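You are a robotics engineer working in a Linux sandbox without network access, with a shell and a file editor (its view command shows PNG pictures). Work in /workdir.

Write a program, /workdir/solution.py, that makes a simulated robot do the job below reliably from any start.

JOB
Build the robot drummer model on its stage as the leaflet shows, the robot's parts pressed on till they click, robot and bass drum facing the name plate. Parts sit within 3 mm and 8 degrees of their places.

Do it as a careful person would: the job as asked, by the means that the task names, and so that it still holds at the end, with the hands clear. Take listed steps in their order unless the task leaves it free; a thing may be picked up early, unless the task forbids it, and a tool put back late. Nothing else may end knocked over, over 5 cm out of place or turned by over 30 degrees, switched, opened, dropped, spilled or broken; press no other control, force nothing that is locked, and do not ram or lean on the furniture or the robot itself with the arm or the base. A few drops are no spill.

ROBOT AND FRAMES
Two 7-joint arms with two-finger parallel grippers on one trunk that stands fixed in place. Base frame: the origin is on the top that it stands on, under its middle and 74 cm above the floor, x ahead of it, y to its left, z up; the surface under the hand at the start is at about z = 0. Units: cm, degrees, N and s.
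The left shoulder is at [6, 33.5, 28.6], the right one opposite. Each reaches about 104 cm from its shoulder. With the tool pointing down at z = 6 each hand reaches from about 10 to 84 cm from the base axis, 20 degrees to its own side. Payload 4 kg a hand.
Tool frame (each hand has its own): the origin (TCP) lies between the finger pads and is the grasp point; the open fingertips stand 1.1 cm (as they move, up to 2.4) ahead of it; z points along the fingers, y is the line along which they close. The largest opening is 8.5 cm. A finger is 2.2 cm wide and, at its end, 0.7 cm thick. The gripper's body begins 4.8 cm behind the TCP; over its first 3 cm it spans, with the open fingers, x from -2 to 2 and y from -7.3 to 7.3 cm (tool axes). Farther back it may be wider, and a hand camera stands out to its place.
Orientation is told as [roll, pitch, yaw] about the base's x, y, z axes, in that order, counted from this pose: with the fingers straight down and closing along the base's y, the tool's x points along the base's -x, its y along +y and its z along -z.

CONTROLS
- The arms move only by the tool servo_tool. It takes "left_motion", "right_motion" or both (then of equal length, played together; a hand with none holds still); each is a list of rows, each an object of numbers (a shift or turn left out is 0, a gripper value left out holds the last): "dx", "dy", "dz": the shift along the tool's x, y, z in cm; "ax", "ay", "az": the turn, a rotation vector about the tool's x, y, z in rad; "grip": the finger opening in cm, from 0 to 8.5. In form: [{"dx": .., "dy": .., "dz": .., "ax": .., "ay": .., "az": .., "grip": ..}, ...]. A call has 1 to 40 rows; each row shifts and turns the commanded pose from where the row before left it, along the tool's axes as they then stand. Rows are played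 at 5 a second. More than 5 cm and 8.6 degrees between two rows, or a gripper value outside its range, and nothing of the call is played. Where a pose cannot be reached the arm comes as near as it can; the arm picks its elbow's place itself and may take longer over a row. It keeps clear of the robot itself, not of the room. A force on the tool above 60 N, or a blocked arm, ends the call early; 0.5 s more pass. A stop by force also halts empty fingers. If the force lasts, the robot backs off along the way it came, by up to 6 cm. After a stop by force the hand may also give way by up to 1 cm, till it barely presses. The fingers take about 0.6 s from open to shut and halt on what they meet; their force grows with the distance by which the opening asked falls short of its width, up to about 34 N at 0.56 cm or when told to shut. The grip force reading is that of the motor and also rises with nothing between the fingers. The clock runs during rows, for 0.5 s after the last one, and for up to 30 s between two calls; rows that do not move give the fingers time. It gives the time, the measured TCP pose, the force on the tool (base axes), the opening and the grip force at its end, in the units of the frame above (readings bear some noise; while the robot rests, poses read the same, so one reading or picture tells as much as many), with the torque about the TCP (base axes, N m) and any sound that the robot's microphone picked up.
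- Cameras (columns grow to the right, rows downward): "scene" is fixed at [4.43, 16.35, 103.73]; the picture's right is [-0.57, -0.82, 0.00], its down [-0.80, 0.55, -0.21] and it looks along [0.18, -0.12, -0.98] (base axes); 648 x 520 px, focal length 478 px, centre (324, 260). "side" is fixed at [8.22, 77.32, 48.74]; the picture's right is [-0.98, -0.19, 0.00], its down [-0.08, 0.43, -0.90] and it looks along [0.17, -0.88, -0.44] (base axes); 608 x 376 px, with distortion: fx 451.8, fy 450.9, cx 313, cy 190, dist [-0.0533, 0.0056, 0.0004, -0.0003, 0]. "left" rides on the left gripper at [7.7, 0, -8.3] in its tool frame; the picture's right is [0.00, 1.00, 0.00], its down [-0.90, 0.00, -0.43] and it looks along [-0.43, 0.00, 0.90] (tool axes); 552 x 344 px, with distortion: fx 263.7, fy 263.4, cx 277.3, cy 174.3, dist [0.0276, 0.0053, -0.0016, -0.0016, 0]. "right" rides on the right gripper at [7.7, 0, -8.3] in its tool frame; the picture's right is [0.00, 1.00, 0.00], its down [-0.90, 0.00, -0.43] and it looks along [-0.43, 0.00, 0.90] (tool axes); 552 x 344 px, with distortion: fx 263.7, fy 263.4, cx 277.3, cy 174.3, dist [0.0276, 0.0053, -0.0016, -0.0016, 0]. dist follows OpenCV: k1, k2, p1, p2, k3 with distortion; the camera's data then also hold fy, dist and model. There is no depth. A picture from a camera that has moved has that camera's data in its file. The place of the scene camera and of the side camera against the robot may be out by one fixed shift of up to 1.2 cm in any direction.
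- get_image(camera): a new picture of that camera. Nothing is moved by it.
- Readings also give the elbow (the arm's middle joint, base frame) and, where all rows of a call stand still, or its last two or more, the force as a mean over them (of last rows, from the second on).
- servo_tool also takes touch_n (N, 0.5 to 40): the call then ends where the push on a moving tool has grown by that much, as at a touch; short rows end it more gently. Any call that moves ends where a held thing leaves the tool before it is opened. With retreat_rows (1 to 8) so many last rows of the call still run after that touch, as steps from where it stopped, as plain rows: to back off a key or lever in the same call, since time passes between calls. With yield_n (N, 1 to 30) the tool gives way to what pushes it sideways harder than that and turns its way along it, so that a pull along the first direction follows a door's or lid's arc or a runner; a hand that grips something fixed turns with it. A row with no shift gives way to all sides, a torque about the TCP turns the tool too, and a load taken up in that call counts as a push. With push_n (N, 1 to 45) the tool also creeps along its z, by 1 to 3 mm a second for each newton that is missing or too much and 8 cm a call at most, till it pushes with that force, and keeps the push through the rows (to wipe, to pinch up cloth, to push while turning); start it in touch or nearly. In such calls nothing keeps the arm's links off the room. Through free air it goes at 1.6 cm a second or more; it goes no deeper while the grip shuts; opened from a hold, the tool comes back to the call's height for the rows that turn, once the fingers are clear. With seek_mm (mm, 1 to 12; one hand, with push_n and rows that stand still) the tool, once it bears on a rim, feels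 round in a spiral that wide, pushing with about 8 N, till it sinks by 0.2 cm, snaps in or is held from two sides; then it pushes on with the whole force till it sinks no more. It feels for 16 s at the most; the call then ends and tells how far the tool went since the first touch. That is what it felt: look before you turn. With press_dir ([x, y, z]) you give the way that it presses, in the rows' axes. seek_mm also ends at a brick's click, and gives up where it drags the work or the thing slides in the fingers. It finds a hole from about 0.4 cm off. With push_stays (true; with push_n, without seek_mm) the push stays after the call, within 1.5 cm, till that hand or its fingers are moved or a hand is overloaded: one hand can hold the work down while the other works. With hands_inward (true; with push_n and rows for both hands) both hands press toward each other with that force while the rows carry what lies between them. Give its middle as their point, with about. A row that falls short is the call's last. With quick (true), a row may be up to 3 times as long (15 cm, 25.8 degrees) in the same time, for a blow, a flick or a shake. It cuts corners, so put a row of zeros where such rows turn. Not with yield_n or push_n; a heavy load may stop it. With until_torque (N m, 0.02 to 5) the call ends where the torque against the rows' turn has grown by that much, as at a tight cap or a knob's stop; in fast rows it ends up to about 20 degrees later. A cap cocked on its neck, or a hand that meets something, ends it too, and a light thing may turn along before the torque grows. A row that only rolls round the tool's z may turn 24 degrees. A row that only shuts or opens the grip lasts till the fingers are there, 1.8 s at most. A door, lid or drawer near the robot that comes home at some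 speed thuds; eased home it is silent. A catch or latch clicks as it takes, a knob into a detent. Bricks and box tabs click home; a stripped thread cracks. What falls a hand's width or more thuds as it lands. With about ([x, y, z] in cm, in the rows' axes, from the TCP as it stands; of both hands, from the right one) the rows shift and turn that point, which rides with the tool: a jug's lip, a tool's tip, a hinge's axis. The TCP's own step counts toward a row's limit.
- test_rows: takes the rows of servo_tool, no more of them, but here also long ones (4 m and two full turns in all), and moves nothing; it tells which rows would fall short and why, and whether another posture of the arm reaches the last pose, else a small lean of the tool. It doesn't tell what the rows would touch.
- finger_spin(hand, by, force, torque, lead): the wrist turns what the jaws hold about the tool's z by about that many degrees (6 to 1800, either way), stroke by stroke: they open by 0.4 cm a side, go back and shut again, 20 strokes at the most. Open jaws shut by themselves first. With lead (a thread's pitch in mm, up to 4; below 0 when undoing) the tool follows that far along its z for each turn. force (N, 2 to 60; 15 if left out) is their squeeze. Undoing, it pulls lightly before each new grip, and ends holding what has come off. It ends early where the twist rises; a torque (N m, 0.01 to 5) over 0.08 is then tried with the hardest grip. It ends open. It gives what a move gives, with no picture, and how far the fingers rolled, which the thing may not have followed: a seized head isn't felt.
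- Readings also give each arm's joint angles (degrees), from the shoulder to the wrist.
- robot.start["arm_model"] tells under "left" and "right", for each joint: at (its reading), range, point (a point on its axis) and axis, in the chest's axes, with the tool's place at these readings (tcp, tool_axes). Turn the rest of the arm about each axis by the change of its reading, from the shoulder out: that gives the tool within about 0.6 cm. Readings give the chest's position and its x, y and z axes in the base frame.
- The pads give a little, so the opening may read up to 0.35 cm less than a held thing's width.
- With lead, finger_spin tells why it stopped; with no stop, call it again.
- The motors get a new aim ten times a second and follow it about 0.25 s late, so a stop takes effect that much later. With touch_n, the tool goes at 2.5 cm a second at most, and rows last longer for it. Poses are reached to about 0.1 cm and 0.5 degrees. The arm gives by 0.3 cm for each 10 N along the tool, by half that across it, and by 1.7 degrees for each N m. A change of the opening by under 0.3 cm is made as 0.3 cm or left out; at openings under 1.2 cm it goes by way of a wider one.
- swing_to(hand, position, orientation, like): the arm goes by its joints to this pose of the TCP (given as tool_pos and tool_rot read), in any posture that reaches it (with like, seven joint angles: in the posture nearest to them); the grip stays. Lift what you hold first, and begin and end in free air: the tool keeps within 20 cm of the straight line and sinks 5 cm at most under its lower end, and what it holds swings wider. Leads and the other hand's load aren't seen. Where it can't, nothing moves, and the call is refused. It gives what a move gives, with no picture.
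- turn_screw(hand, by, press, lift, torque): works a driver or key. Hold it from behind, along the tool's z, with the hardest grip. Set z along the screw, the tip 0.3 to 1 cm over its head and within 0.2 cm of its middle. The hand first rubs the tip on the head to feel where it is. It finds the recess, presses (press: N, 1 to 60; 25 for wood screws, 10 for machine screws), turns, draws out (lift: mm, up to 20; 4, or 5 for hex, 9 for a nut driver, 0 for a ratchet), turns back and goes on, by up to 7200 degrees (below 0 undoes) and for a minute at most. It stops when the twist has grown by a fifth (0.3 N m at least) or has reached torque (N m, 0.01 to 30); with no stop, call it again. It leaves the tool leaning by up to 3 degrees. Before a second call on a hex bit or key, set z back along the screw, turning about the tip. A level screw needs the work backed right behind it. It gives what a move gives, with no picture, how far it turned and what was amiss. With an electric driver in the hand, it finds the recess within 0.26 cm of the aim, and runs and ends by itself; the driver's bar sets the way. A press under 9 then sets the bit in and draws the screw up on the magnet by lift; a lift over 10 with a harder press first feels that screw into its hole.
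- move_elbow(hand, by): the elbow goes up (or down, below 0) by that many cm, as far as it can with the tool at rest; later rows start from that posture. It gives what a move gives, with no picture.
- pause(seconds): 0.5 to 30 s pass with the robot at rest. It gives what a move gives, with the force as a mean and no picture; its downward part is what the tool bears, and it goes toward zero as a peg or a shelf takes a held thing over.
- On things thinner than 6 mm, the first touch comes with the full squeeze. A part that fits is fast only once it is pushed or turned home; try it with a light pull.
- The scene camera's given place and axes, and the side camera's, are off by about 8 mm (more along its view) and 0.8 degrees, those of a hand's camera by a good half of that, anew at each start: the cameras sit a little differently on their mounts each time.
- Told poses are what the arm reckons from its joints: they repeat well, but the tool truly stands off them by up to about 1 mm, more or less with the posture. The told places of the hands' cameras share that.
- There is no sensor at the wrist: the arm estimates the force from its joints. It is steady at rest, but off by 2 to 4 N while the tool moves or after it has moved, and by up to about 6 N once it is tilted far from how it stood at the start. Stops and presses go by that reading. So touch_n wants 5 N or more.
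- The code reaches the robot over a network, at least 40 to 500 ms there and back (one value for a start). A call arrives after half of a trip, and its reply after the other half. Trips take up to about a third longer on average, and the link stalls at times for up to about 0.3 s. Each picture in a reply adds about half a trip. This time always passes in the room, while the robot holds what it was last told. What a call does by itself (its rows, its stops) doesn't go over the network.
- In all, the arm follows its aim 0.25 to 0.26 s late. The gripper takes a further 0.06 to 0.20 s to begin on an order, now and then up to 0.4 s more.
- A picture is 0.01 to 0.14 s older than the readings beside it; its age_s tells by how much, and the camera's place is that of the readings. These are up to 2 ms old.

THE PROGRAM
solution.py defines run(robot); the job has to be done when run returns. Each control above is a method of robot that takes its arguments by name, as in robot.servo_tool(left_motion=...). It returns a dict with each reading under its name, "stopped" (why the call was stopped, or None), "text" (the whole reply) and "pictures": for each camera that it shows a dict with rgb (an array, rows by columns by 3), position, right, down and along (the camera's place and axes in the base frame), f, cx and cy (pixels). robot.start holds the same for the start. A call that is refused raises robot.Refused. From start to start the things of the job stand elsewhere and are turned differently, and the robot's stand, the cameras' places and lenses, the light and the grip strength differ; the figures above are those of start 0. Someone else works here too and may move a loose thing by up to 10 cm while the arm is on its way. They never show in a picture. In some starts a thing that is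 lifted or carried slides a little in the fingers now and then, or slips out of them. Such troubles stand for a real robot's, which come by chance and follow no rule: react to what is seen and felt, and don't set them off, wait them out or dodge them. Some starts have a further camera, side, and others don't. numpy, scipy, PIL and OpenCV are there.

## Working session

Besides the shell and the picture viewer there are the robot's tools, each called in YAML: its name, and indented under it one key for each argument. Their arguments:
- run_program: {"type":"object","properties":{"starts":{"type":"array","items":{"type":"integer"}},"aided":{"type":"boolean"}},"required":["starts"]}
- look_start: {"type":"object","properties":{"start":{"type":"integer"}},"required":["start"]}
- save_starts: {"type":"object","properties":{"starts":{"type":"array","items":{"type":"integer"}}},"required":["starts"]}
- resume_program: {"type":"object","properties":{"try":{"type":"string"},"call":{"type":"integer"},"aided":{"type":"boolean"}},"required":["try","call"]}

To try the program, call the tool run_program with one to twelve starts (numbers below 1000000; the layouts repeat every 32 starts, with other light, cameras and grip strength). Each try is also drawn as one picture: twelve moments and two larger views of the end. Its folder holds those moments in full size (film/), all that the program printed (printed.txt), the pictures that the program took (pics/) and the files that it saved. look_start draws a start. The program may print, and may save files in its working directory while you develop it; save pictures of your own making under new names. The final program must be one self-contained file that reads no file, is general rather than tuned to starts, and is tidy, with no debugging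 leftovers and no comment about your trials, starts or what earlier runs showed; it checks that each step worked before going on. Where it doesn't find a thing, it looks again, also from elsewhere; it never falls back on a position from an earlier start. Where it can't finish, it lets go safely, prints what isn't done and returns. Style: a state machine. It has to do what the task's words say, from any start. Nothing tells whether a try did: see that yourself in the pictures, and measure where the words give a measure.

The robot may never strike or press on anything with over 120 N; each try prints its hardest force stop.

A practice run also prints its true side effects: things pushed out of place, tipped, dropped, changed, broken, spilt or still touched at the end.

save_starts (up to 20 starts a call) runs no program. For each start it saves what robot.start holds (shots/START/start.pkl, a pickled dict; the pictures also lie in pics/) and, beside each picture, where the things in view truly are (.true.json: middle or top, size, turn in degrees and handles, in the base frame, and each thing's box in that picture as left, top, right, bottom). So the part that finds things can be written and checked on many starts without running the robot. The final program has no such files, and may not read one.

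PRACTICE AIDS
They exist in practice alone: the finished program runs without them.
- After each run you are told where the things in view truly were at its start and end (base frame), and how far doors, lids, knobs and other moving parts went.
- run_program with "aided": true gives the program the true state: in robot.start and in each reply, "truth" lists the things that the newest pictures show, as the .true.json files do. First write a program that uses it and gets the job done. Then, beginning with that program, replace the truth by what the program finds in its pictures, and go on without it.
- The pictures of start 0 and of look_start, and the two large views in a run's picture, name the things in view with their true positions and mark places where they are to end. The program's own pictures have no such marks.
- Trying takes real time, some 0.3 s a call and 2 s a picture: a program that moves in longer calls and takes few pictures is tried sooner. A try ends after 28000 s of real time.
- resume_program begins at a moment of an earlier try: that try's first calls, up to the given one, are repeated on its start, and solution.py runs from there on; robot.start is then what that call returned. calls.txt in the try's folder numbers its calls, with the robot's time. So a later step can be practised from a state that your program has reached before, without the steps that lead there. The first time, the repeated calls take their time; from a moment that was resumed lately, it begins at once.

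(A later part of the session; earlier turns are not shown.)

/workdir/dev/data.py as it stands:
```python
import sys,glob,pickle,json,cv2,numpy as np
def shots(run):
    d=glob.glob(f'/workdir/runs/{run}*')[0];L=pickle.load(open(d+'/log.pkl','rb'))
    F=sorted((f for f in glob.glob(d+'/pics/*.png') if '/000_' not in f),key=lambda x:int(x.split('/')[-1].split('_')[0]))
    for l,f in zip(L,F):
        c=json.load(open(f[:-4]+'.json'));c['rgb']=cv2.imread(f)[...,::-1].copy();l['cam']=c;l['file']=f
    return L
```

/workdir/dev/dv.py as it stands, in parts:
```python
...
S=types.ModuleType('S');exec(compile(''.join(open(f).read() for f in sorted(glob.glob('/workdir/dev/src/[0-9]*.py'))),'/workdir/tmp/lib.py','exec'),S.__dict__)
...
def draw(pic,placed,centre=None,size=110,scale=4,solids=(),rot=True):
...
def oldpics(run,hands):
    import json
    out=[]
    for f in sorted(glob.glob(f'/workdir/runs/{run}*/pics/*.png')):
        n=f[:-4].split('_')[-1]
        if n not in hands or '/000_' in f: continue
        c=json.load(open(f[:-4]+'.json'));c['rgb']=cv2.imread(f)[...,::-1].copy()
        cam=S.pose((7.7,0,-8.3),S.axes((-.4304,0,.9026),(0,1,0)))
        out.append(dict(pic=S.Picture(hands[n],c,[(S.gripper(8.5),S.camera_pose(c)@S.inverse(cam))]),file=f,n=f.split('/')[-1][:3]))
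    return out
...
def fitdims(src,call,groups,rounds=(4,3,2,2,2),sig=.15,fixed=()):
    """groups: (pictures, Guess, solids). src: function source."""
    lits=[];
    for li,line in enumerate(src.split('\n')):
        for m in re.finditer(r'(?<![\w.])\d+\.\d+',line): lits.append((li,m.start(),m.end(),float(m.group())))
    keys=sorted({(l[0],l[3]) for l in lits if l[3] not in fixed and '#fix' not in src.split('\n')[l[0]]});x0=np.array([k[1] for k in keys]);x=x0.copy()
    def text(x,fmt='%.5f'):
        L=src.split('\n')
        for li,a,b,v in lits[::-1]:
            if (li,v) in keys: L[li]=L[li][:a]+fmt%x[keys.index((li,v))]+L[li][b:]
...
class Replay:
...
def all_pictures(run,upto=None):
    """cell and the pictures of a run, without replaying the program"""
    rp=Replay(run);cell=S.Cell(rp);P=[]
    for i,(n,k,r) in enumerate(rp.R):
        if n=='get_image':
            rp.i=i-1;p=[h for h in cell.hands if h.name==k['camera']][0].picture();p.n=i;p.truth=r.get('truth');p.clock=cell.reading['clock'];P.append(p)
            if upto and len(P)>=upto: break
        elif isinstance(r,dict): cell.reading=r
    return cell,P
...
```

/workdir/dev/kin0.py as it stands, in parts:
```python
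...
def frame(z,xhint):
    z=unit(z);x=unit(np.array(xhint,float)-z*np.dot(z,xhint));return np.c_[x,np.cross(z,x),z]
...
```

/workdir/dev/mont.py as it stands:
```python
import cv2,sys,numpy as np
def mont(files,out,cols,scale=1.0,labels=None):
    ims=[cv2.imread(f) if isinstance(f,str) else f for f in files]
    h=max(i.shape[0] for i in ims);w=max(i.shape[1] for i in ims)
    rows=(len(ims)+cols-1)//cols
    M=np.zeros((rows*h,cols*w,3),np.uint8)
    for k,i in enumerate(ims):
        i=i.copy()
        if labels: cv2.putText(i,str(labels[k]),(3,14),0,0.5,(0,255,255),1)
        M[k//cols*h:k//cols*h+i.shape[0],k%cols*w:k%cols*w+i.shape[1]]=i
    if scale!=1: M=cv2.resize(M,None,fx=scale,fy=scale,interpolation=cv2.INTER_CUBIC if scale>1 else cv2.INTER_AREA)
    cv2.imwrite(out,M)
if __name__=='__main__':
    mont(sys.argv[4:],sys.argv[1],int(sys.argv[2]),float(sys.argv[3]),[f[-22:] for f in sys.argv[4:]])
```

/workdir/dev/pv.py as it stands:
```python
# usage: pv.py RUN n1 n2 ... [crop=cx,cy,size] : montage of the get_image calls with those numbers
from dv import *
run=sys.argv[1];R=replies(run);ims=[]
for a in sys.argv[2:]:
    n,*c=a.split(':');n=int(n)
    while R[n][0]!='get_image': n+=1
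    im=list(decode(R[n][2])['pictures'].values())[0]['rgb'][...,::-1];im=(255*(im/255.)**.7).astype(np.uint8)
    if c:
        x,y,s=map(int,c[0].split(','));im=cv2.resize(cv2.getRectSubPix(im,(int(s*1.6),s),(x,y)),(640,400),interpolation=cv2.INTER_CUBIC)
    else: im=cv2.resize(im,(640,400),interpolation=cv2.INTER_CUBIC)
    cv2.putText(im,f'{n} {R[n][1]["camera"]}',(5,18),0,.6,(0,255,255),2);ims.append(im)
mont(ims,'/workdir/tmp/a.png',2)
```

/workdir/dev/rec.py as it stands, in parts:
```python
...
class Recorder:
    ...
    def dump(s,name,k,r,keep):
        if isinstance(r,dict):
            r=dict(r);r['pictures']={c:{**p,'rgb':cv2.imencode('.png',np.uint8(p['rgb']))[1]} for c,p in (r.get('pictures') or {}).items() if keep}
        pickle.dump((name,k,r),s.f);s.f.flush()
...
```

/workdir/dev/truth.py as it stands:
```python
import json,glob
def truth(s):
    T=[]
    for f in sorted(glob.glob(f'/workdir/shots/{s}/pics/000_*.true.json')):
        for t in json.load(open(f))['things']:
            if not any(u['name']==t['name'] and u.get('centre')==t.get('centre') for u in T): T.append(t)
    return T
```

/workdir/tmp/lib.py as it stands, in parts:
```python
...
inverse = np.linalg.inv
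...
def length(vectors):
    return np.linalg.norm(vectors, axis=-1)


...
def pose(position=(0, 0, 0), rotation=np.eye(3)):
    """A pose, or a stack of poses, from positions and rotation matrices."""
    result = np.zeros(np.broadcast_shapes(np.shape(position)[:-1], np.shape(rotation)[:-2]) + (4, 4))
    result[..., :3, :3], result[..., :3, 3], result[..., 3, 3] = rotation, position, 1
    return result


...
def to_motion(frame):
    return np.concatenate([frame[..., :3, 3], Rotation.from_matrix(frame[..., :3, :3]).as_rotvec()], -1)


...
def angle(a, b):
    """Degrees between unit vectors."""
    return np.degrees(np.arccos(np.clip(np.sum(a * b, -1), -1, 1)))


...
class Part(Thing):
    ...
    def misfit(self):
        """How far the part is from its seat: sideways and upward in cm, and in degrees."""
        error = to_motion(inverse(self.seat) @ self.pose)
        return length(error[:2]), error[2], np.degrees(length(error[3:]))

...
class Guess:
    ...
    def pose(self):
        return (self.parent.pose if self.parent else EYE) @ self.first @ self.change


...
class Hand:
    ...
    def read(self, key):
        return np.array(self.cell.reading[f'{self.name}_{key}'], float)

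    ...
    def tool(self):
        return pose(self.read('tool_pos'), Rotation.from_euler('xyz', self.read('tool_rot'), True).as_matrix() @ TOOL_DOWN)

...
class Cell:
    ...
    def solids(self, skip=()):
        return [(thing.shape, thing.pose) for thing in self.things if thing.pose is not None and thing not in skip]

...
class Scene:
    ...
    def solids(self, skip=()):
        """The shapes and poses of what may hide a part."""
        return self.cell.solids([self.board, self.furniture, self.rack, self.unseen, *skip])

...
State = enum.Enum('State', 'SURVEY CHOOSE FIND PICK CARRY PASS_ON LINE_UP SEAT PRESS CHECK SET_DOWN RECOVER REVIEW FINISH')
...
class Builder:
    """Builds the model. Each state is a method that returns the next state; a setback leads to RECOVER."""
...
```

```bash
cd /workdir; awk '/PICK small tom/{f=1} f' runs/019_start3/log.txt | cut -c1-170 | grep -v "no way" | awk 'NR<=26 || (NR>62)' | head -80; echo; awk '/FIND right arm/{f=1} /FIND head/{f=0} f' runs/019_start0/log.txt | cut -c1-190 | head -70
```

```text
 929 #684 PICK small tom right
 934 #686    refine True 0.42 [-0.06 -0.11  0.08 -3.16  0.32  0.01]
 939 #689    grip right at [21.91 23.71  0.93] g [0.   0.   3.47] [ 0.  0. -1.] w 3.00/3.00 tilt 1
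 941 #690 CARRY small tom right
 941 #691    load True 0.31 [ 0.1   0.03 -0.14 -1.31 -0.03  0.05]
 945 #692 LINE_UP small tom right
 948 #695    load True 0.37 [ 0.11 -0.13  0.01  2.14  1.   -0.4 ]
 948 #695    measure 1 [0.64 0.36 0.6 ] stage [ 0.1  -0.06  0.02] [-0.04 -0.18  1.22 -0.89 -1.93  0.  ] [-0.01 -0.02 -0.1  -0.23  0.01  0.74]
 950 #698    load True 0.34 [-0.   -0.04 -0.02  0.07  0.2  -0.29]
 950 #698    measure 1 [0.64 0.34 0.6 ] stage [ 0.01 -0.01  0.02] [-0.03  0.03  1.26 -0.89  0.06 -0.  ] [ 0.02 -0.01 -0.08 -0.2  -0.74  0.68]
 950 #698 SEAT small tom right
 954 #700    stop right stopped in row 6 (right hand): the force on the tool changed by as muc [43.75  6.16 14.75] [ 0.  -0.3  1.1] h 1.01
 955 #701 LINE_UP small tom right
 957 #704    load True 0.32 [-0.03  0.04  0.02 -0.06 -0.37 -0.12]
 966 #707    measure 2 [0.6  0.31 0.59] stage [-0.02  0.04 -0.  ] [-0.06 -0.01  1.19  0.44 -0.46 -0.  ] [ 0.03 -0.01 -0.07 -0.06 -0.47  0.51]
 966 #707 SEAT small tom right
 969 #709    stop right stopped in row 7 (right hand): the force on the tool changed by as muc [43.84  6.06 14.77] [-0.5  0.4  0.7] h 0.96
 970 #710 LINE_UP small tom right
 972 #713    load True 0.31 [ 0.04 -0.03  0.02 -0.02  0.24 -0.94]
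 974 #715    measure 2 [0.59 0.32 0.58] stage [-0.   -0.   -0.01] [-0.05  0.04  1.23  0.04 -0.05 -0.  ] [ 0.02 -0.01 -0.08 -0.12 -0.36  0.36]
 974 #715 SEAT small tom right
 978 #718    load True 0.32 [ 0.05 -0.   -0.07 -0.27  0.33 -0.57]
 980 #719    push 8 [-0.01  0.07 -0.02]  [-0.9 -0.5  8. ]
 983 #721 CHECK small tom right
 983 #722    measure 1 [0.65 0.33 0.56] stage [ 0.02 -0.05  0.01] [ 0.08 -0.09  0.02 -2.99 -0.26  0.  ] [ 0.03  0.02 -0.09 -0.25 -0.42  2.47]
 983 #722 FIND large cymbal's stand right
1030 #764    load True 0.26 [ 0.01  0.06 -0.   -0.08 -0.17 -0.09]
1032 #765 LINE_UP large cymbal's stand right
1035 #768    load True 0.23 [ 0.01 -0.03 -0.01  0.08  0.09 -0.01]
1035 #768    measure 1 [0.4  0.23] stage [-0.06 -0.03 -0.02] [-0.05 -0.11  1.23  0.15  0.1   0.  ]
1035 #768   !! its seat is not where it was
1035 #768 RECOVER large cymbal's stand right
1036 #771    measure 2 [0.56] stage [ 0.05  0.04 -0.  ]
1036 #771 CARRY large cymbal's stand right
1036 #772    load True 0.21 [-0.    0.08 -0.02  0.02 -0.1  -0.15]
1038 #773 LINE_UP large cymbal's stand right
1041 #776    load True 0.24 [-0.01 -0.08 -0.03 -0.02 -0.07 -0.04]
1041 #776    measure 1 [0.39 0.24] stage [-0.03 -0.04 -0.02] [ 0.02 -0.05  1.31 -0.02  0.03 -0.  ]
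1041 #776   !! its seat is not where it was
1041 #776 RECOVER large cymbal's stand right
1043 #779    measure 2 [0.57] stage [0.06 0.02 0.01]
1043 #779 CARRY large cymbal's stand right
1043 #780    load True 0.26 [-0.    0.   -0.01 -0.01 -0.24 -0.01]
1044 #781 LINE_UP large cymbal's stand right
1047 #784    load True 0.24 [ 0.   -0.01 -0.03 -0.    0.08 -0.21]
1047 #784    measure 1 [0.4  0.24] stage [-0.06 -0.    0.05] [-0.06 -0.1   1.26 -0.15 -0.06  0.  ]
1047 #784   !! its seat is not where it was
1047 #784 RECOVER large cymbal's stand right
1049 #787    measure 2 [0.56] stage [ 0.05  0.01 -0.05]
1049 #787 CARRY large cymbal's stand right
1049 #788    load True 0.26 [ 0.    0.02 -0.02 -0.05 -0.1  -0.04]
1049 #788 SET_DOWN large cymbal's stand right
1073 #795    stop right stopped in row 6 (right hand): the force on the tool changed by as muc [32.31 20.28  7.38] [-1.   0.1  0.5] h -1.44
1076 #797 FIND small cymbal's stand right
1091 #803    confirm small cymbal's stand True 0.37 False [  45.35  -14.6     0.89   -0.1     0.11 -144.91]
1096 #805    confirm small cymbal's stand True 0.42 True [  45.33  -14.6     0.91    0.14   -0.06 -144.91]
1096 #805 PICK small cymbal's stand right
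1100 #807    refine True 0.43 [-0.01  0.    0.    0.15 -0.06 -0.  ]
1106 #810    grip right at [ 45.33 -14.59   0.91] g [0.   0.   6.65] [ 0.  0. -1.] w 1.20/1.10 tilt 1
1107 #811 CARRY small cymbal's stand right
1107 #812    load True 0.26 [ 0.05 -0.04 -0.    0.5   0.57  0.12]
1112 #813 LINE_UP small cymbal's stand right
1115 #816    load True 0.25 [ 0.01  0.02  0.   -0.34  0.16  0.26]
1115 #816    measure 1 [0.59 0.27] stage [-0.06 -0.03  0.03] [ 0.11 -0.08  1.29  0.41 -0.36 -0.  ]
1118 #819    load True 0.25 [-0.02 -0.01 -0.   -0.06  0.03  0.13]
1118 #819    measure 1 [0.59 0.26] stage [ 0.   -0.01  0.  ] [-0.   -0.06  1.29  0.3   0.04  0.  ]
1118 #819 SEAT small cymbal's stand right
1123 #822    load True 0.23 [ 0.02  0.01 -0.   -0.07  0.23  0.  ]
1124 #823    push 8 [-0.02  0.05 -0.02]  [ 0.1 -0.3  8.2]
1128 #825 CHECK small cymbal's stand right
1128 #826    measure 1 [0.59 0.4 ] stage [0.03 0.   0.06] [ 0.   -0.   -0.08  0.35  0.25  0.  ]
1128 #826 FIND small cymbal right
1128 #826 PICK small cymbal right
1135 #829    refine True 0.70 [ 0.03 -0.02  0.05  0.27 -0.94  0.  ]
1140 #832    grip right at [19.09  0.14  0.96] g [-0.18  0.5   3.23] [ 0.09 -0.24 -0.97] w 1.27/1.30 tilt 16
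1142 #833 CARRY small cymbal right
1142 #834    load True 0.66 [ 0.01 -0.06  0.05  0.77  0.78 -0.11]
1146 #835 LINE_UP small cymbal right
1148 #838    load True 0.65 [-0.05 -0.04  0.01 -0.16 -1.25  0.02]
1148 #838    measure 1 [0.7  0.66 0.31] stage [-0.08 -0.01  0.18] [ 0.02  0.08  0.9  -2.22 -0.6   0.  ] [ 0.   -0.03 -0.09 -0.37  0.27 -0.  ]

 186 #84 FIND right arm right
 186 #84 PICK right arm right
 203 #89    refine True 0.68 [ 0.01  0.05  0.02 -0.17  0.84 -0.28]
 208 #92    grip left at [ 26.63 -30.82   1.72] g [2.02 0.66 0.78] [-0.98 -0.17  0.  ] w 1.61/1.55 tilt 6
 210 #93 CARRY right arm left
 210 #94    load True 0.66 [-0.09  0.24  0.08 -1.6  -0.21 -1.13]
 210 #94 PASS_ON right arm left
 230 #102    load True 0.51 [-0.03  0.02  0.03 -0.14  0.22  0.26]
 230 #102    refine True 0.40 [ 0.11 -0.2  -0.09  0.11 -2.05 -0.48]
 236 #105    grip right at [25.14 16.72  9.19] g [ 0.   -3.19  2.27] [ 0.    0.17 -0.98] w 1.21/1.20 tilt 29
 239 #107 CARRY right arm right
 239 #108    load True 0.37 [-0.13 -0.    0.15  0.42 -1.67 -0.41]
 239 #108 PASS_ON right arm right
 239 #108 SET_DOWN right arm right
 252 #112    stop right stopped in row 6 (right hand): the force on the tool changed by as muc [27.21 25.02  3.48] [ 0.5 -1.   1.5] h -8.27
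 254 #114 FIND right arm right
 283 #123    confirm right arm True 0.54 False [ 16.52 -25.42   0.76 -74.61 -65.98 -79.61]
 290 #126    confirm right arm True 0.53 True [ 16.51 -25.45   0.8  -74.95 -66.33 -79.55]
 290 #126 PICK right arm right
 295 #128    refine True 0.49 [ 0.01 -0.   -0.   -0.02 -0.07  0.06]
 300 #131    grip left at [ 16.51 -25.46   0.8 ] g [2.02 0.66 0.78] [-0.98 -0.17  0.  ] w 1.61/1.55 tilt 7
 302 #132 CARRY right arm left
 302 #133    load True 0.52 [-0.03 -0.02  0.04  0.63 -0.87 -0.49]
 302 #133 PASS_ON right arm left
 318 #140    load True 0.61 [-0.04  0.06  0.05 -0.67 -0.67 -0.37]
 318 #140    refine True 0.51 [ 0.02  0.13  0.03 -1.3   1.15 -0.7 ]
 324 #143    grip right at [ 29.73 -17.07   7.53] g [ 0.   -3.26  2.67] [ 0.    0.17 -0.98] w 1.21/1.20 tilt 73
 327 #145 CARRY right arm right
 327 #146    load True 0.56 [-0.04  0.02 -0.   -0.97  0.08 -0.27]
 339 #149 LINE_UP right arm right
 342 #152    load True 0.59 [ 0.14  0.08 -0.07 -0.26  1.7   0.11]
 342 #152    measure 1 [0.86 0.58 0.64] stage [ 0.04 -0.03  0.02] [-0.01  0.05  1.3   1.69 -0.22  0.25] [-0.02 -0.01  0.    0.82 -0.23 -0.4 ]
 342 #152 SEAT right arm right
 347 #154    stop right stopped in row 12 (right hand): the force on the tool changed by as mu [39.89  0.61 12.32] [-1.2 -0.1  1.6] h 0.15
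 347 #155    load True 0.62 [ 0.01  0.03  0.05 -0.45 -0.31 -0.27]
 349 #156    push 8 [ 0.05  0.06 -0.05]  [-1.6 -1.3  7.6]
 352 #158 CHECK right arm right
 352 #159    measure 1 [0.77 0.56 0.64] stage [0.03 0.03 0.02] [-0.06 -0.03  0.02  2.74  0.6   0.02] [-0.02 -0.01  0.    0.88 -0.18 -0.61]
 352 #159 PRESS right arm right
 358 #162    stop right stopped in row 5 (right hand): the force on the tool changed by as muc [43.08  0.45 13.64] [ 0.9 -0.9  2.9] 
 359 #163    push 31 [ 0.03  0.03 -0.18] snap [-6.8 -6.7 30.5]
 362 #165 CHECK right arm right
 362 #166    measure 1 [0.72 0.6  0.6 ] stage [-0.02  0.    0.  ] [-0.06 -0.02  0.02  2.49  0.52 -0.13] [-0.02 -0.01 -0.    0.94 -0.21 -0.66]
 362 #166 FIND left arm right
 369 #170    confirm left arm True 0.46 False [ 29.25  27.59   0.92  -0.07   0.36 -41.02]
 376 #173    confirm left arm True 0.54 True [ 29.3   27.58   0.95   0.11  -0.24 -41.41]
 376 #173 PICK left arm right
 383 #176    refine True 0.65 [ 0.07 -0.03 -0.   -0.09  0.13 -0.15]
 389 #179    grip right at [29.34 27.51  0.95] g [ 0.  -2.9  2.7] [ 0.  0. -1.] w 1.21/1.20 tilt 0
 391 #180 CARRY left arm right
 391 #181    load True 0.60 [-0.09  0.1   0.08 -2.64 -1.49 -0.59]
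 396 #182 LINE_UP left arm right
 398 #185    load True 0.55 [ 0.14 -0.02 -0.12 -0.81  1.26 -0.34]
 398 #185    measure 1 [0.82 0.55 0.54] stage [-0.   -0.02  0.  ] [-0.09  0.21  1.4   0.9  -0.89  0.65] [-0.02 -0.01 -0.    0.93 -0.3  -0.69]
 401 #188    load True 0.57 [ 0.02  0.01 -0.01  0.13  0.13  0.01]
 401 #188    measure 1 [0.82 0.56 0.58] stage [0.   0.02 0.02] [-0.11  0.02  1.29  0.02  0.44  0.09] [-0.02 -0.   -0.    0.91 -0.33 -0.64]
 401 #188 SEAT left arm right
 406 #190    stop right stopped in row 13 (right hand): the force on the tool changed by as mu [40.14 -5.83 12.29] [-1.   0.4  1.1] h 0.13
 406 #191    load True 0.58 [-0.02 -0.03  0.01  1.07  0.06  0.37]
 408 #192    push 8 [-0.03  0.01 -0.11]  [-2.7 -1.   7.2]
 411 #194 CHECK left arm right
 411 #195    measure 1 [0.75 0.62 0.54] stage [-0.01  0.01 -0.02] [ 0.   -0.04  0.04  2.48  1.94  0.09] [-0.02  0.   -0.    0.92 -0.32 -0.44]
 411 #195 PRESS left arm right
 417 #198    stop right stopped in row 6 (right hand): the force on the tool changed by as muc [43.15 -5.81 13.63] [ 0.6 -0.6  3. ] 
 418 #199    push 28 [ 0.03  0.04 -0.17] snap [-5.5 -5.4 28.5]
 421 #201 CHECK left arm right
 421 #202    measure 1 [0.71 0.62 0.56] stage [ 0.01 -0.01  0.03] [ 0.   -0.02  0.03  2.26  1.79 -0.08] [-0.01 -0.01 -0.    0.97 -0.31 -0.45]
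```

```bash
cd /workdir; awk '/FIND snare/{f=1} f' runs/019_start0/log.txt | cut -c1-150 | grep -v "no way" | grep -v "load True" | awk '{k=$3 $4 $5 $6; c[k]++; if (c[k]<=4) print}' | head -120; tail -3 runs/019_start3/log.txt
```

```text
 831 #560 FIND snare drum right
 831 #560 PICK snare drum right
 842 #564    refine True 0.25 [ 0.08 -0.12  0.04 -1.85 -0.72  0.01]
 848 #567    grip left at [23.11  4.43  1.06] g [ 0.15 -0.18  5.03] [-0.17  0.2  -0.97] w 4.37/4.40 tilt 12
 850 #568 CARRY snare drum left
 856 #571 LINE_UP snare drum left
 859 #574    measure 1 [0.57 0.3 ] stage [-0.17 -0.04 -0.01] [-0.07  0.03  1.13  0.73  0.88  0.  ]
 859 #574 SEAT snare drum left
 863 #576    stop left stopped in row 7 (left hand): the force on the tool changed by as much [40.19 -9.51  8.59] [-0.1 -1.1  2.7] h 0.77
 864 #577 LINE_UP snare drum left
 867 #580    measure 1 [0.55 0.32] stage [-0.   -0.02  0.01] [-0.13  0.11  1.15  0.34  0.37  0.  ]
 872 #583    measure 1 [0.56 0.31] stage [-0.01  0.02  0.  ] [-0.04 -0.01  1.16  0.17 -0.24 -0.  ]
 872 #583 SEAT snare drum left
 877 #585    stop left stopped in row 9 (left hand): the force on the tool changed by as much [40.14 -9.63  8.6 ] [-0.5 -0.8  4.6] h 0.64
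 879 #586 LINE_UP snare drum left
 881 #589    measure 1 [0.56 0.32] stage [ 0.01 -0.   -0.01] [-0.04  0.05  1.19  0.1   0.39  0.  ]
 881 #589 SEAT snare drum left
 887 #591    stop left stopped in row 9 (left hand): the force on the tool changed by as much [40.14 -9.72  8.61] [-0.4 -1.2  3.1] h 0.62
 889 #592 LINE_UP snare drum left
 891 #595    measure 1 [0.55 0.31] stage [ 0.   -0.    0.01] [ 0.02 -0.02  1.25  0.16 -0.07 -0.  ]
 891 #595 SEAT snare drum left
 897 #597    stop left stopped in row 9 (left hand): the force on the tool changed by as much [40.15 -9.51  8.6 ] [-0.7  0.1  4. ] h 0.62
 901 #601    measure 1 [0.55 0.31] stage [ 0.   -0.02  0.02] [-0.03  0.04  1.24  0.24  0.32  0.  ]
 908 #604   !! it does not go onto its peg
 908 #604 RECOVER snare drum left
 909 #607    measure 2 [0.62] stage [ 0.09  0.   -0.  ]
 909 #607 CARRY snare drum left
 914 #612    measure 1 [0.55 0.29] stage [-0.07  0.   -0.01] [-0.05 -0.06  1.27 -0.68  1.34 -0.  ]
 923 #618    measure 1 [0.56 0.32] stage [-0.02 -0.01 -0.  ] [-0.05 -0.06  1.21 -0.29 -0.15  0.  ]
 933 #624    measure 1 [0.55 0.33] stage [0.   0.02 0.  ] [ 0.01  0.08  1.21  0.33 -0.12 -0.  ]
 942 #630    measure 1 [0.55 0.31] stage [ 0.02  0.01 -0.  ] [ 0.01 -0.    1.19 -0.01  0.03 -0.  ]
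 952 #636    measure 1 [0.55 0.32] stage [ 0.01  0.   -0.02] [-0.05  0.1   1.14  0.39  0.03  0.  ]
 959 #639   !! it does not go onto its peg
 959 #639 RECOVER snare drum left
 961 #642    measure 2 [0.62] stage [ 0.06 -0.03  0.02]
 961 #642 CARRY snare drum left
 966 #647    measure 1 [0.54 0.32] stage [-0.09 -0.   -0.  ] [ 0.02 -0.13  1.26 -0.68  0.63 -0.  ]
 970 #650    measure 1 [0.55 0.32] stage [ 0.01  0.01 -0.03] [-0.11  0.04  1.2  -0.34  0.61 -0.  ]
 979 #656    measure 1 [0.56 0.31] stage [ 0.    0.03 -0.  ] [-0.01  0.02  1.25 -0.22 -0.29  0.  ]
 989 #662    measure 1 [0.56 0.32] stage [ 0.01 -0.02 -0.  ] [-0.01  0.07  1.21  0.42 -0.21 -0.  ]
1004 #670    measure 2 [0.53 0.26] stage [ 0.09  0.02 -0.01] [-0.03  0.    1.2  -0.32  0.18 -0.  ]
1013 #678    measure 2 [0.53 0.25] stage [ 0.01  0.01 -0.01] [-0.04  0.01  1.25 -0.01 -0.23  0.  ]
1013 #678   !! its seat is not where it was
1013 #678 RECOVER snare drum left
1016 #682    measure 2 [0.54] stage [0.   0.01 0.  ]
1016 #682 CARRY snare drum left
1016 #683 PASS_ON snare drum left
1016 #683 SET_DOWN snare drum left
1016 #683   !! there is no place to put it down
1016 #683 RECOVER snare drum left
1053 #687    measure 2 [0.57] stage [ 0.02  0.02 -0.03]
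1058 #692    measure 1 [0.6  0.32] stage [-0.1  -0.03  0.01] [-0.07  0.11  1.2   0.73  1.19  0.  ]
1062 #695    measure 1 [0.6  0.32] stage [-0.02 -0.02 -0.  ] [-0.03  0.1   1.19  0.28  0.15  0.  ]
1070 #698   !! it does not go onto its peg
1073 #702    measure 2 [0.55] stage [0.1  0.04 0.  ]
1078 #707    measure 1 [0.59 0.31] stage [-0.07 -0.02 -0.02] [-0.07  0.04  1.23 -0.09  0.68 -0.  ]
1086 #713    measure 1 [0.59 0.31] stage [-0.04 -0.01  0.01] [-0.09 -0.04  1.24 -0.07  0.23 -0.  ]
1095 #719    measure 1 [0.58 0.33] stage [ 0.02 -0.02  0.01] [0.   0.12 1.2  0.6  0.1  0.  ]
1099 #722    measure 1 [0.58 0.31] stage [-0.01  0.02 -0.01] [ 0.12  0.03  1.19  0.19 -0.19 -0.  ]
1103 #725    measure 1 [0.6  0.32] stage [ 0.01 -0.01 -0.  ] [ 0.09  0.07  1.19 -0.18  0.13 -0.  ]
1111 #731    measure 1 [0.59 0.31] stage [-0.01 -0.02 -0.  ] [-0.02 -0.01  1.23  0.4  -0.02 -0.  ]
1120 #737    measure 1 [0.6  0.33] stage [0.01 0.06 0.01] [-0.13  0.01  1.21 -0.01  0.11 -0.  ]
1124 #740    measure 1 [0.58 0.31] stage [ 0.   -0.01 -0.  ] [-0.1   0.06  1.18  0.31  0.    0.  ]
1128 #743    measure 1 [0.6  0.34] stage [ 0.   -0.06  0.  ] [-0.05 -0.    1.27 -0.38 -0.13  0.  ]
1134 #746   !! it does not go onto its peg
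1137 #750    measure 2 [0.55] stage [ 0.05  0.07 -0.01]
1137 #751 SET_DOWN snare drum left
1166 #761 FIND floor tom left
1166 #761 PICK floor tom left
1182 #767    refine True 0.35 [-0.07  0.01  0.01  0.44  0.55 -0.  ]
1188 #770    grip right at [43.33 30.01  0.91] g [-0.08  0.21  4.05] [ 0.09 -0.24 -0.97] w 4.56/4.60 tilt 15
1190 #771 CARRY floor tom right
1197 #774 LINE_UP floor tom right
1199 #777    measure 1 [0.56 0.36] stage [0.18 0.02 0.26] [ 0.09  0.1   1.29 -0.27  0.19 -0.  ]
1202 #780    measure 1 [0.55 0.35] stage [ 0.01  0.01 -0.01] [-0.02  0.    1.33  0.09 -0.04 -0.  ]
1202 #780 SEAT floor tom right
1207 #782    stop right stopped in row 13 (right hand): the force on the tool changed by as mu [40.19  4.31  6.52] [-1.8 -1.4  1. ] h -0.03
1210 #784    push 8 [ 0.03  0.02 -0.02]  [-2.9 -2.5  8.4]
1213 #786 CHECK floor tom right
1213 #787    measure 1 [0.56 0.46] stage [-0.    0.03 -0.04] [ 0.04  0.07 -0.02 -0.27  0.07 -0.  ]
1213 #787 FIND bass drum right
1213 #787 PICK bass drum right
1216 #789    refine True 0.54 [ 0.1  -0.   -0.02  0.03 -0.4  -0.11]
1222 #792    grip right at [42.84 17.46  0.75] g [0.   0.   6.17] [ 0.  0. -1.] w 4.00/4.00 tilt 0
1224 #793 CARRY bass drum right
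1228 #795 LINE_UP bass drum right
1231 #798    measure 1 [0.68 0.49] stage [-0.07 -0.04 -0.15] [0.07 0.12 0.85 0.21 0.11 0.21]
1234 #801    measure 1 [0.69 0.49] stage [-0.01 -0.01  0.02] [ 0.08 -0.03  0.86  0.02 -0.19  0.19]
1237 #804    measure 1 [0.7  0.49] stage [-0.01  0.    0.01] [ 0.03  0.03  0.87  0.06 -0.17  0.2 ]
1240 #807    measure 1 [0.68 0.48] stage [-0.01 -0.   -0.01] [ 0.05  0.03  0.89  0.11 -0.19  0.26]
1240 #807 RECOVER bass drum right
1242 #810    measure 2 [0.67] stage [ 0.   -0.01 -0.04]
1242 #810 CARRY bass drum right
1244 #812 LINE_UP bass drum right
1247 #815    measure 1 [0.68 0.48] stage [0.03 0.02 0.03] [-0.04  0.03  1.21  0.38  0.34 -0.25]
1247 #815 SEAT bass drum right
1254 #819    push 8 [ 0.   -0.01 -0.01]  [-1.  -2.4  7.4]
1257 #821 CHECK bass drum right
1257 #822    measure 1 [0.76 0.6 ] stage [ 0.03 -0.02  0.02] [ 0.01  0.04 -0.13  0.05  0.68  0.15]
1257 #822 FIND large tom right
1257 #822 PICK large tom right
1264 #825    refine False 0.05 [ 0. -0.  0. -0.  0. -0.]
1264 #825   !! it is not where it was
1264 #825 RECOVER large tom right
1264 #827    measure 2 [0.07] stage [ 0.  0. -0.]
1290 #837    measure 3 [0.67] stage [-0.1  -0.02  0.02]
1290 #837 FIND large tom right
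1306 #844    confirm large tom False 0.05 False [ 20.72  31.29   0.93   0.63   1.51 -75.26]
1306 #844    confirm large tom False 0.05 False [ 20.72  31.29   0.93   0.63   1.51 -75.26]
1306 #844    confirm large tom True 0.42 True [  28.46   30.48    0.94    0.68   -1.18 -111.87]
1306 #844    found []
1306 #844 PICK large tom right
1316 #847    refine True 0.38 [ 0.03  0.07  0.05  0.05  0.05 -0.  ]
1322 #850    grip right at [28.51 30.43  0.99] g [0.16 0.19 3.24] [-0.17 -0.2  -0.97] w 4.03/4.00 tilt 14
1324 #851 CARRY large tom right
1328 #853 LINE_UP large tom right
1331 #856    measure 1 [0.72 0.5  0.66] stage [ 0.09  0.04 -0.01] [-0.01  0.05  1.41  1.35 -0.34 -0.  ] [ 0.03  0.05 -0.13 -0.35  0.03  0.08]
1331 #856 SEAT large tom right
1334 #858    stop right stopped in row 5 (right hand): the force on the tool changed by as muc [32.58  0.   14.32] [-0.2 -0.1  1.7] h 1.15
1335 #859 LINE_UP large tom right
1188 #861    no way left [36. 26. 26.] [ 0.  0. -1.]
1188 #861    no way right [ 36. -26.  26.] [ 0.  0. -1.]
1188 #861 END 17 120.002728244
```

```bash
cd /workdir; dev/py dev/pv.py 019_start3 500:276,230,160 522:276,230,160 596:276,172,160 768:276,200,250 707:276,172,140 838:276,230,160
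```

```text
(no output)
```

View /workdir/tmp/a.png

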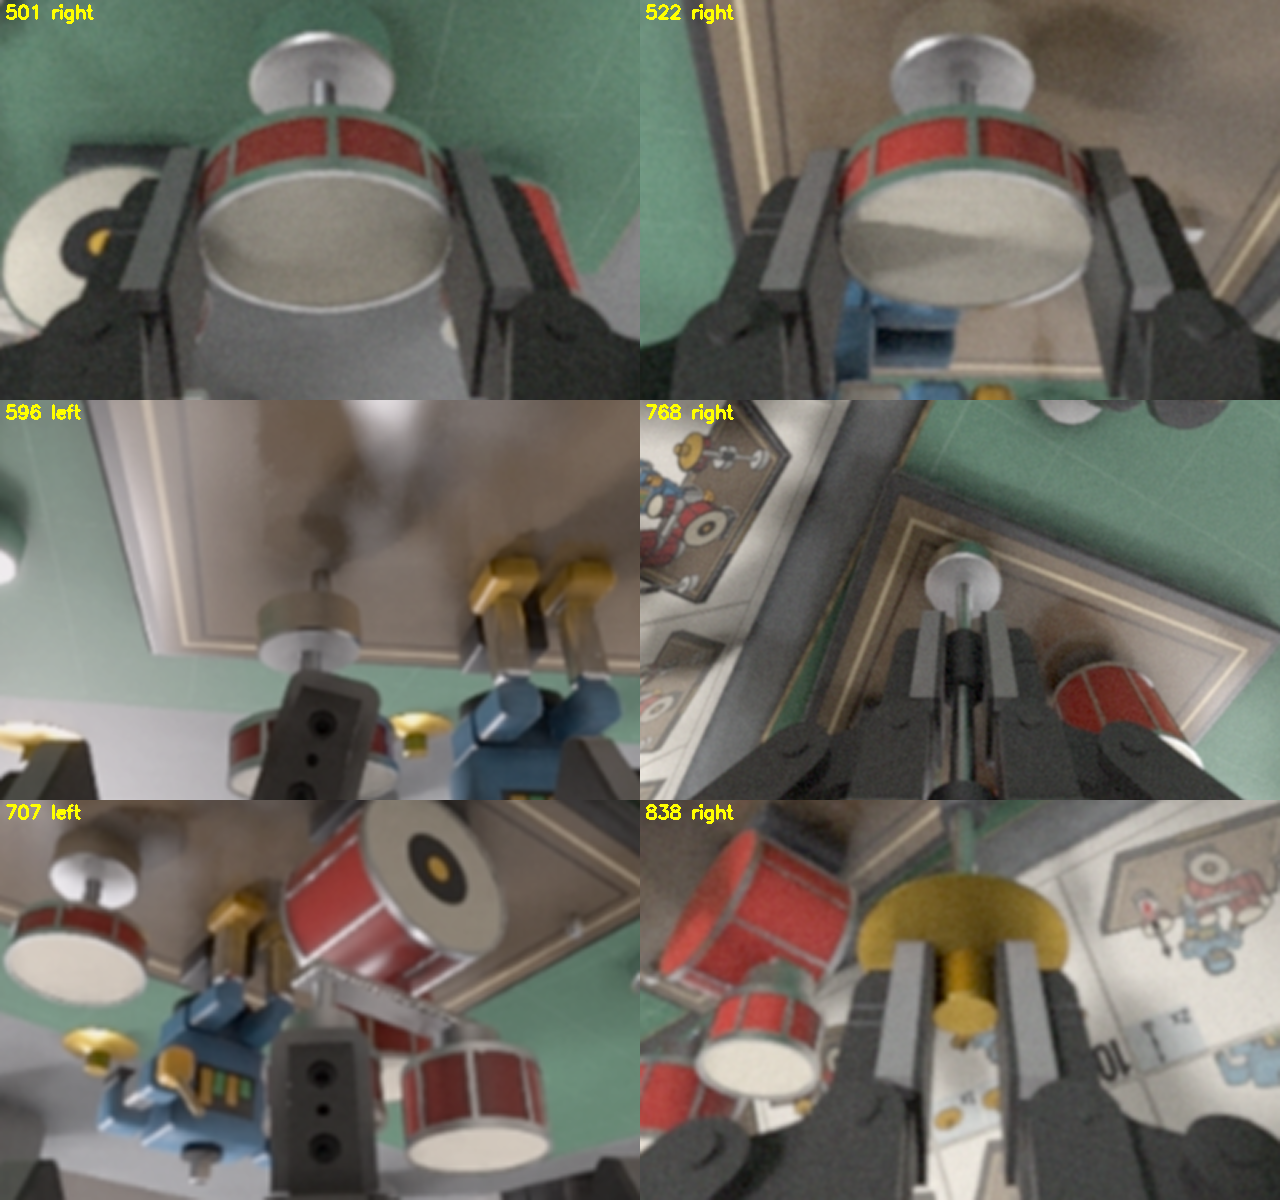

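```bash
cd /workdir; cat > dev/log.py <<'E'


# ---- dev only: logging and snapshots
def _snapshot(b,state):
    sc=b.scene;idx=lambda p:None if p is None else sc.parts.index(p)
    plain=lambda o:{k:v for k,v in vars(o).items() if v is None or isinstance(v,(int,float,bool,str,np.ndarray,np.generic))}
    return dict(n=vars(b.cell.robot).get('n',0),state=state,part=idx(b.part),hand=b.hand and b.hand.name,builder={k:v for k,v in plain(b).items() if k not in('part','hand')},
        things=[plain(t) for t in b.cell.things],pictures=[[vars(q).get('n') for q in p.pictures] for p in sc.parts],
        hands=[{**plain(h),'load':idx(h.load)} for h in b.cell.hands],clock=b.cell.reading['clock'])


def _logged(folder='.'):
    f=open(folder+'/log.txt','w');g=open(folder+'/snaps.pkl','wb');np.set_printoptions(precision=2,suppress=True,linewidth=200);st={}
    def log(*a): print('%4.0f #%d'%(st['b'].cell.reading['clock'],vars(st['b'].cell.robot).get('n',0)),*a,file=f,flush=True)
    def wrap(cls,name,before=None,after=None):
        if not hasattr(cls,name): return
        old=getattr(cls,name)
        def new(self,*a,**k):
            if cls is Builder: st['b']=self
            c=before(self,*a,**k) if before else None
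            try: r=old(self,*a,**k)
            except Setback as e:
                if cls is Builder and name.upper() in State.__members__: log('  !!',e)
                raise
            if after: after(self,r,c,*a,**k)
            return r
        setattr(cls,name,new)
    def mo(T): v=to_motion(T);return np.r_[v[:3],np.degrees(v[3:])]
    def enter(b,n):
        pickle.dump(_snapshot(b,n.upper()),g);g.flush()
        if n!='choose': log(n.upper(),b.part.name if b.part else '',b.hand.name if b.hand else '')
    for s in State:
        wrap(Builder,s.name.lower(),lambda b,n=s.name.lower(): enter(b,n))
    wrap(Hand,'picture',None,lambda h,r,c: setattr(r,'n',vars(h.cell.robot).get('n',0)))
    wrap(Builder,'close_on',None,lambda b,r,c,hand,frame,grasp,width: log('   grip',hand.name,'at',frame[:3,3],'g',grasp[:3,3],grasp[:3,2],'w %.2f/%.2f'%(hand.width,width),'tilt %.0f'%angle(hand.tool[:3,2],-Z)))
    wrap(Scene,'locate_load',lambda s,h,*p:h.hold,lambda s,r,c,h,*p: log('   load',r,'%.2f'%st['share'],mo(pose(c[:3,3]*0,c[:3,:3])@inverse(c)@h.hold@pose(rotation=c[:3,:3].T))))
    wrap(Scene,'refine',lambda s,p,q:p.pose,lambda s,r,c,p,q: log('   refine',r,'%.2f'%st['share'],mo(inverse(c)@p.pose)))
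    wrap(Scene,'measure',lambda s,P,Q:(s.stage.pose,st.update(sh=[])),lambda s,r,c,P,Q: log('   measure',len(Q),np.array(st['sh']),'stage',mo(inverse(c[0])@s.stage.pose)[[0,1,5]],*[mo(inverse(p.seat)@p.pose) for p in P]))
    wrap(Scene,'confirm',None,lambda s,r,c,p,*a: log('   confirm',p.name,r,'%.2f'%st['share'],p.certain,mo(p.pose) if p.pose is not None else None) if st['b'].part else None)
    wrap(Scene,'find_parts',None,lambda s,r,c,P,Q: log('   found',[(p.name,p.pose is not None) for p in P if p.pose is None or not p.certain]))
    wrap(Hand,'push',lambda h,*F,**k:h.tool,lambda h,r,c,*F,**k: log('   push',F,k,h.tool[:3,3]-c[:3,3],h.cell.sounds,h.read('contact_force'),'h %.2f'%h.load.misfit[1] if h.load else ''))
    wrap(Hand,'servo',None,lambda h,r,c,*a,**k: r and log('   stop',h.name,r.replace('stopped in ','').replace(': the force on the tool changed by as much as was asked','')[:90 if 'as was asked' not in r else 8],h.tool[:3,3],h.read('contact_force'),'h %.2f'%h.load.misfit[1] if h.load else ''))
    wrap(Cell,'try_to_go',None,lambda s,r,c,h,e,*a: r or log('   no way',h.name,e[:3,3],e[:3,2]))
    old=share
    def sh(*a): v=old(*a);st['share']=v;st.setdefault('sh',[]).append(v);return v
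    globals()['share']=sh
    return log


def run(robot):
    log=_logged();b=Builder(Recorder(robot))
    b.run()
    log('END',b.setbacks,time.process_time())
    print('clock %.0f setbacks %d'%(b.cell.reading['clock'],b.setbacks))
E
cat >> dev/dv.py <<'E'
def replay(run,stop=None,folder=None):
    import os;folder=folder or '/workdir/tmp';S.pickle=pickle;S.time=time
    exec(open('/workdir/dev/log.py').read(),S.__dict__);S._logged(folder)
    class R(Replay):
        def __getattr__(s,name):
            f=Replay.__getattr__(s,name)
            def call(**k):
                s.n=s.i+1;return f(**k)
            return call
    rp=R(run,stop);rp.n=0;b=S.Builder(rp)
    try: b.run()
    except Replay.End as e: print('end',e)
    return b
def snaps(run):
    out=[]
    with open(glob.glob(f'/workdir/runs/{run}')[0]+'/snaps.pkl','rb') as f:
        while True:
            try: out.append(pickle.load(f))
            except EOFError: return out
class Past:
    """a run's replies and snapshots; at(n) gives a Builder in the state that began last before call n"""
    def __init__(s,run):
        s.rp=Replay(run);s.R=s.rp.R;s.snaps=snaps(run);s.b=S.Builder(s.rp)
    def reading(s,n):
        while s.R[n][0]=='get_image' or not isinstance(s.R[n][2],dict): n-=1
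        s.b.cell.reading=s.R[n][2]
        for h in s.b.cell.hands:
            if h.load: h.load.pose=h.tool@h.hold
    def picture(s,n):
        c=s.b.cell;old=c.reading;keep=[(h.load,h.load.pose) for h in c.hands if h.load];s.reading(n);s.rp.i=n-1
        p=[h for h in c.hands if h.name==s.R[n][1]['camera']][0].picture();p.n=n;c.reading=old
        for l,T in keep: l.pose=T
        return p
    def pictures(s,a,b): return [s.picture(n) for n in range(a,b+1) if s.R[n][0]=='get_image']
    def load(s,sn,pictures=False):
        b=s.b;sc=b.scene;vars(b).update(sn['builder']);b.part=None if sn['part'] is None else sc.parts[sn['part']]
        b.hand=next((h for h in b.cell.hands if h.name==sn['hand']),None)
        for t,d in zip(b.cell.things,sn['things']): vars(t).update({k:v for k,v in d.items() if k in('pose','seated','clicked','done','certain','tries')})
        for h,d in zip(b.cell.hands,sn['hands']): vars(h).update(d);h.load=None if d['load'] is None else sc.parts[d['load']]
        s.reading(sn['n'])
        if pictures:
            for p,L in zip(sc.parts,sn['pictures']): p.pictures=[s.picture(n) for n in L if n] if p is b.part else []
        return b
    def at(s,n,state=None,pictures=False): return s.load([sn for sn in s.snaps if sn['n']<=n and state in(None,sn['state'])][-1],pictures)
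E
for n in 3 0; do (mkdir -p tmp/r$n; dev/py -c "
from dv import *
replay('019_start$n',folder='/workdir/tmp/r$n')" > tmp/r$n/out.txt 2>&1; cp tmp/r$n/snaps.pkl runs/019_start$n/; tail -2 tmp/r$n/out.txt; tail -1 tmp/r$n/log.txt) & done; wait; grep -A14 "CARRY bass" tmp/r0/log.txt | head -16 | cut -c1-170
```

```text
LINE_UP, large cymbal's stand: its seat is not where it was
Not done: head, large cymbal's stand, large cymbal
1188 #861    no way right [ 36. -26.  26.] [ 0.  0. -1.]
LINE_UP, small cymbal: it does not hold still over its peg
Not done: head, snare drum, large cymbal's stand, large cymbal, small cymbal
1849 #1274    no way right [ 36. -26.  26.] [ 0.  0. -1.]
1224 #793 CARRY bass drum right
1224 #794    load True 0.48 [-0.05  0.03 -0.   -0.13  0.56 -0.09]
1228 #795 LINE_UP bass drum right
1231 #798    load True 0.46 [ 0.01  0.01  0.01 -0.    0.19  0.01]
1231 #798    measure 1 [0.68 0.49] stage [-0.07 -0.04 -0.15] [0.07 0.12 0.85 0.21 0.11 0.21]
1234 #801    load True 0.46 [-0.03 -0.01 -0.    0.   -0.09 -0.12]
1234 #801    measure 1 [0.69 0.49] stage [-0.01 -0.01  0.02] [ 0.08 -0.03  0.86  0.02 -0.19  0.19]
1237 #804    load True 0.46 [-0.01 -0.   -0.01  0.05 -0.07 -0.02]
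1237 #804    measure 1 [0.7  0.49] stage [-0.01  0.    0.01] [ 0.03  0.03  0.87  0.06 -0.17  0.2 ]
1240 #807    load True 0.46 [ 0.   -0.02 -0.    0.04 -0.07 -0.05]
1240 #807    measure 1 [0.68 0.48] stage [-0.01 -0.   -0.01] [ 0.05  0.03  0.89  0.11 -0.19  0.26]
1240 #807   !! it does not hold still over its peg
1240 #807 RECOVER bass drum right
1242 #810    measure 2 [0.67] stage [ 0.   -0.01 -0.04]
1242 #810 CARRY bass drum right
1242 #811    load True 0.53 [-0.07 -0.03 -0.02  0.24 -0.22  0.1 ]
```

```bash
cd /workdir; cat > /tmp/t.py <<'E'
from dv import *
for run in ('019_start0','019_start3'):
    P=Past(run);last=0
    for sn in P.snaps:
        b=P.load(sn)
        for h in b.cell.hands:
            d=h.aim[:3,3]-h.tool[:3,3];a=mo(S.inverse(h.aim)@h.tool)[3:]
            if (S.length(d)>.2 or S.length(a)>.9) and sn['n']>last+12: last=sn['n'];print(run,sn['n'],sn['state'],h.name,d,a)
P=Past('019_start0')
for n in range(786,800): print(n,P.R[n][0],P.R[n][2].get('stopped'),P.R[n][2].get('right_tool_pos'),len(P.R[n][1].get('right_motion',[])),[l for l in P.R[n][2]['text'].split('\n') if 'short' in l or 'note' in l][:2])
E
dev/py /tmp/t.py
```

```text
019_start0 93 CARRY left [ 0.12 -0.08 -0.17] [-0.32  0.3   0.08]
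019_start0 114 CHOOSE left [-0.22  0.06  0.  ] [-0.1 -0.1  0.2]
019_start0 132 CARRY right [0.19 0.05 0.15] [-0.   0.1 -0. ]
019_start0 149 LINE_UP left [-0.11  0.05 -0.16] [-0.3 -0.1  0.1]
019_start0 194 CHECK right [-0.06  0.02  0.3 ] [-0.    0.1  -0.01]
019_start0 208 CARRY right [ 0.24 -0.02 -0.14] [-0.24  0.19  0.56]
019_start0 224 SEAT left [-0.21  0.04 -0.12] [-0.08  0.01 -0.16]
019_start0 240 SEAT left [-0.24  0.06 -0.11] [-0.09  0.01 -0.18]
019_start0 441 SEAT left [0.2  0.03 0.  ] [0.05 0.01 0.3 ]
019_start0 786 CHECK right [ 0.04 -0.02  0.37] [-0.1  0.1  0. ]
019_start0 807 RECOVER right [-0.03  0.03  0.34] [-0.06 -0.17 -0.2 ]
019_start0 821 CHECK right [ 0.08 -0.05  0.34] [-0.1 -0.1 -0.1]
019_start0 876 CHECK right [-0.    0.12  0.35] [ 0.08 -0.    0.1 ]
019_start0 908 CHECK right [0.01 0.04 0.31] [ 0.  -0.1  0. ]
019_start0 950 CHECK right [-0.01  0.11  0.31] [0.  0.1 0. ]
019_start3 92 CARRY left [ 0.1   0.04 -0.24] [-0.35 -0.39 -0.21]
019_start3 105 CHECK left [0.11 0.01 0.43] [ 0.1 -0.   0. ]
019_start3 133 CHECK right [0.1  0.1  0.38] [ 0.2 -0.   0. ]
019_start3 166 SEAT right [0.31 0.1  0.01] [-0.31 -0.51 -0.31]
019_start3 182 SEAT right [ 0.29  0.11 -0.02] [-0.3  -0.51 -0.3 ]
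019_start3 500 CARRY right [-0.21 -0.1  -0.29] [-0.08  0.27  0.4 ]
019_start3 514 RECOVER right [-0.23 -0.   -0.15] [ 0.04  0.31 -0.09]
019_start3 615 CHECK right [0.05 0.06 0.36] [-0.   0.2  0. ]
019_start3 638 CHECK left [-0.04 -0.02  0.32] [0.1 0.1 0. ]
019_start3 656 SEAT left [0.04 0.01 0.36] [-0.2  0.  -0.2]
019_start3 671 CARRY left [ 0.03 -0.04  0.3 ] [-0.  -0.2 -0.1]
019_start3 684 CHOOSE left [ 0.03 -0.04  0.3 ] [-0.  -0.2 -0.1]
019_start3 698 SEAT left [ 0.03 -0.04  0.3 ] [-0.  -0.2 -0.1]
019_start3 715 SEAT left [-0.01 -0.05  0.4 ] [ 0.18 -0.07 -0.18]
019_start3 729 CARRY left [-0.11  0.02  0.26] [ 0.1  0.1 -0.1]
019_start3 825 CHECK right [0.04 0.08 0.42] [-0.   0.1  0. ]
019_start3 861 FINISH left [-0.21  0.04 -0.13] [-0.2 -0.2  0.3]
786 servo_tool None [40.16, 5.79, 11.44] 5 []
787 get_image None None 0 []
788 servo_tool None [42.87, 17.51, 12.0] 10 []
789 get_image None None 0 []
790 servo_tool None [42.9, 17.46, 9.0] 3 []
791 servo_tool None [42.85, 17.4, 6.45] 8 []
792 servo_tool None [42.85, 17.43, 6.47] 1 []
793 servo_tool None [42.87, 17.47, 9.97] 5 []
794 get_image None None 0 []
795 servo_tool None [32.21, -2.62, 11.31] 15 []
796 servo_tool None [32.24, -2.6, 9.67] 2 []
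797 servo_tool None [32.27, -2.56, 9.08] 5 []
798 get_image None None 0 []
799 servo_tool None [32.17, -2.46, 9.78] 1 []
```

```bash
cd /workdir; cat > /tmp/t.py <<'E'
from dv import *
P=Past('019_start3');ims=[]
for n,k in ((616,5),(639,6),(663,7),(684,8),(722,9),(826,11),(707,7),(596,5),(856,7),(858,7),(860,7),(838,13)):
    b=P.at(n+1);
    while P.R[n][0]!='get_image': n-=1
    p=P.picture(n);P.reading(n);part=b.scene.parts[k]
    ims.append(draw(p,[(part.shape,part.pose)],size=110 if k!=7 else 170,scale=3.8 if k!=7 else 2.45,solids=b.scene.solids([part])))
mont(ims,'/workdir/tmp/a.png',4)
E
dev/py /tmp/t.py
```

```text
(no output)
```

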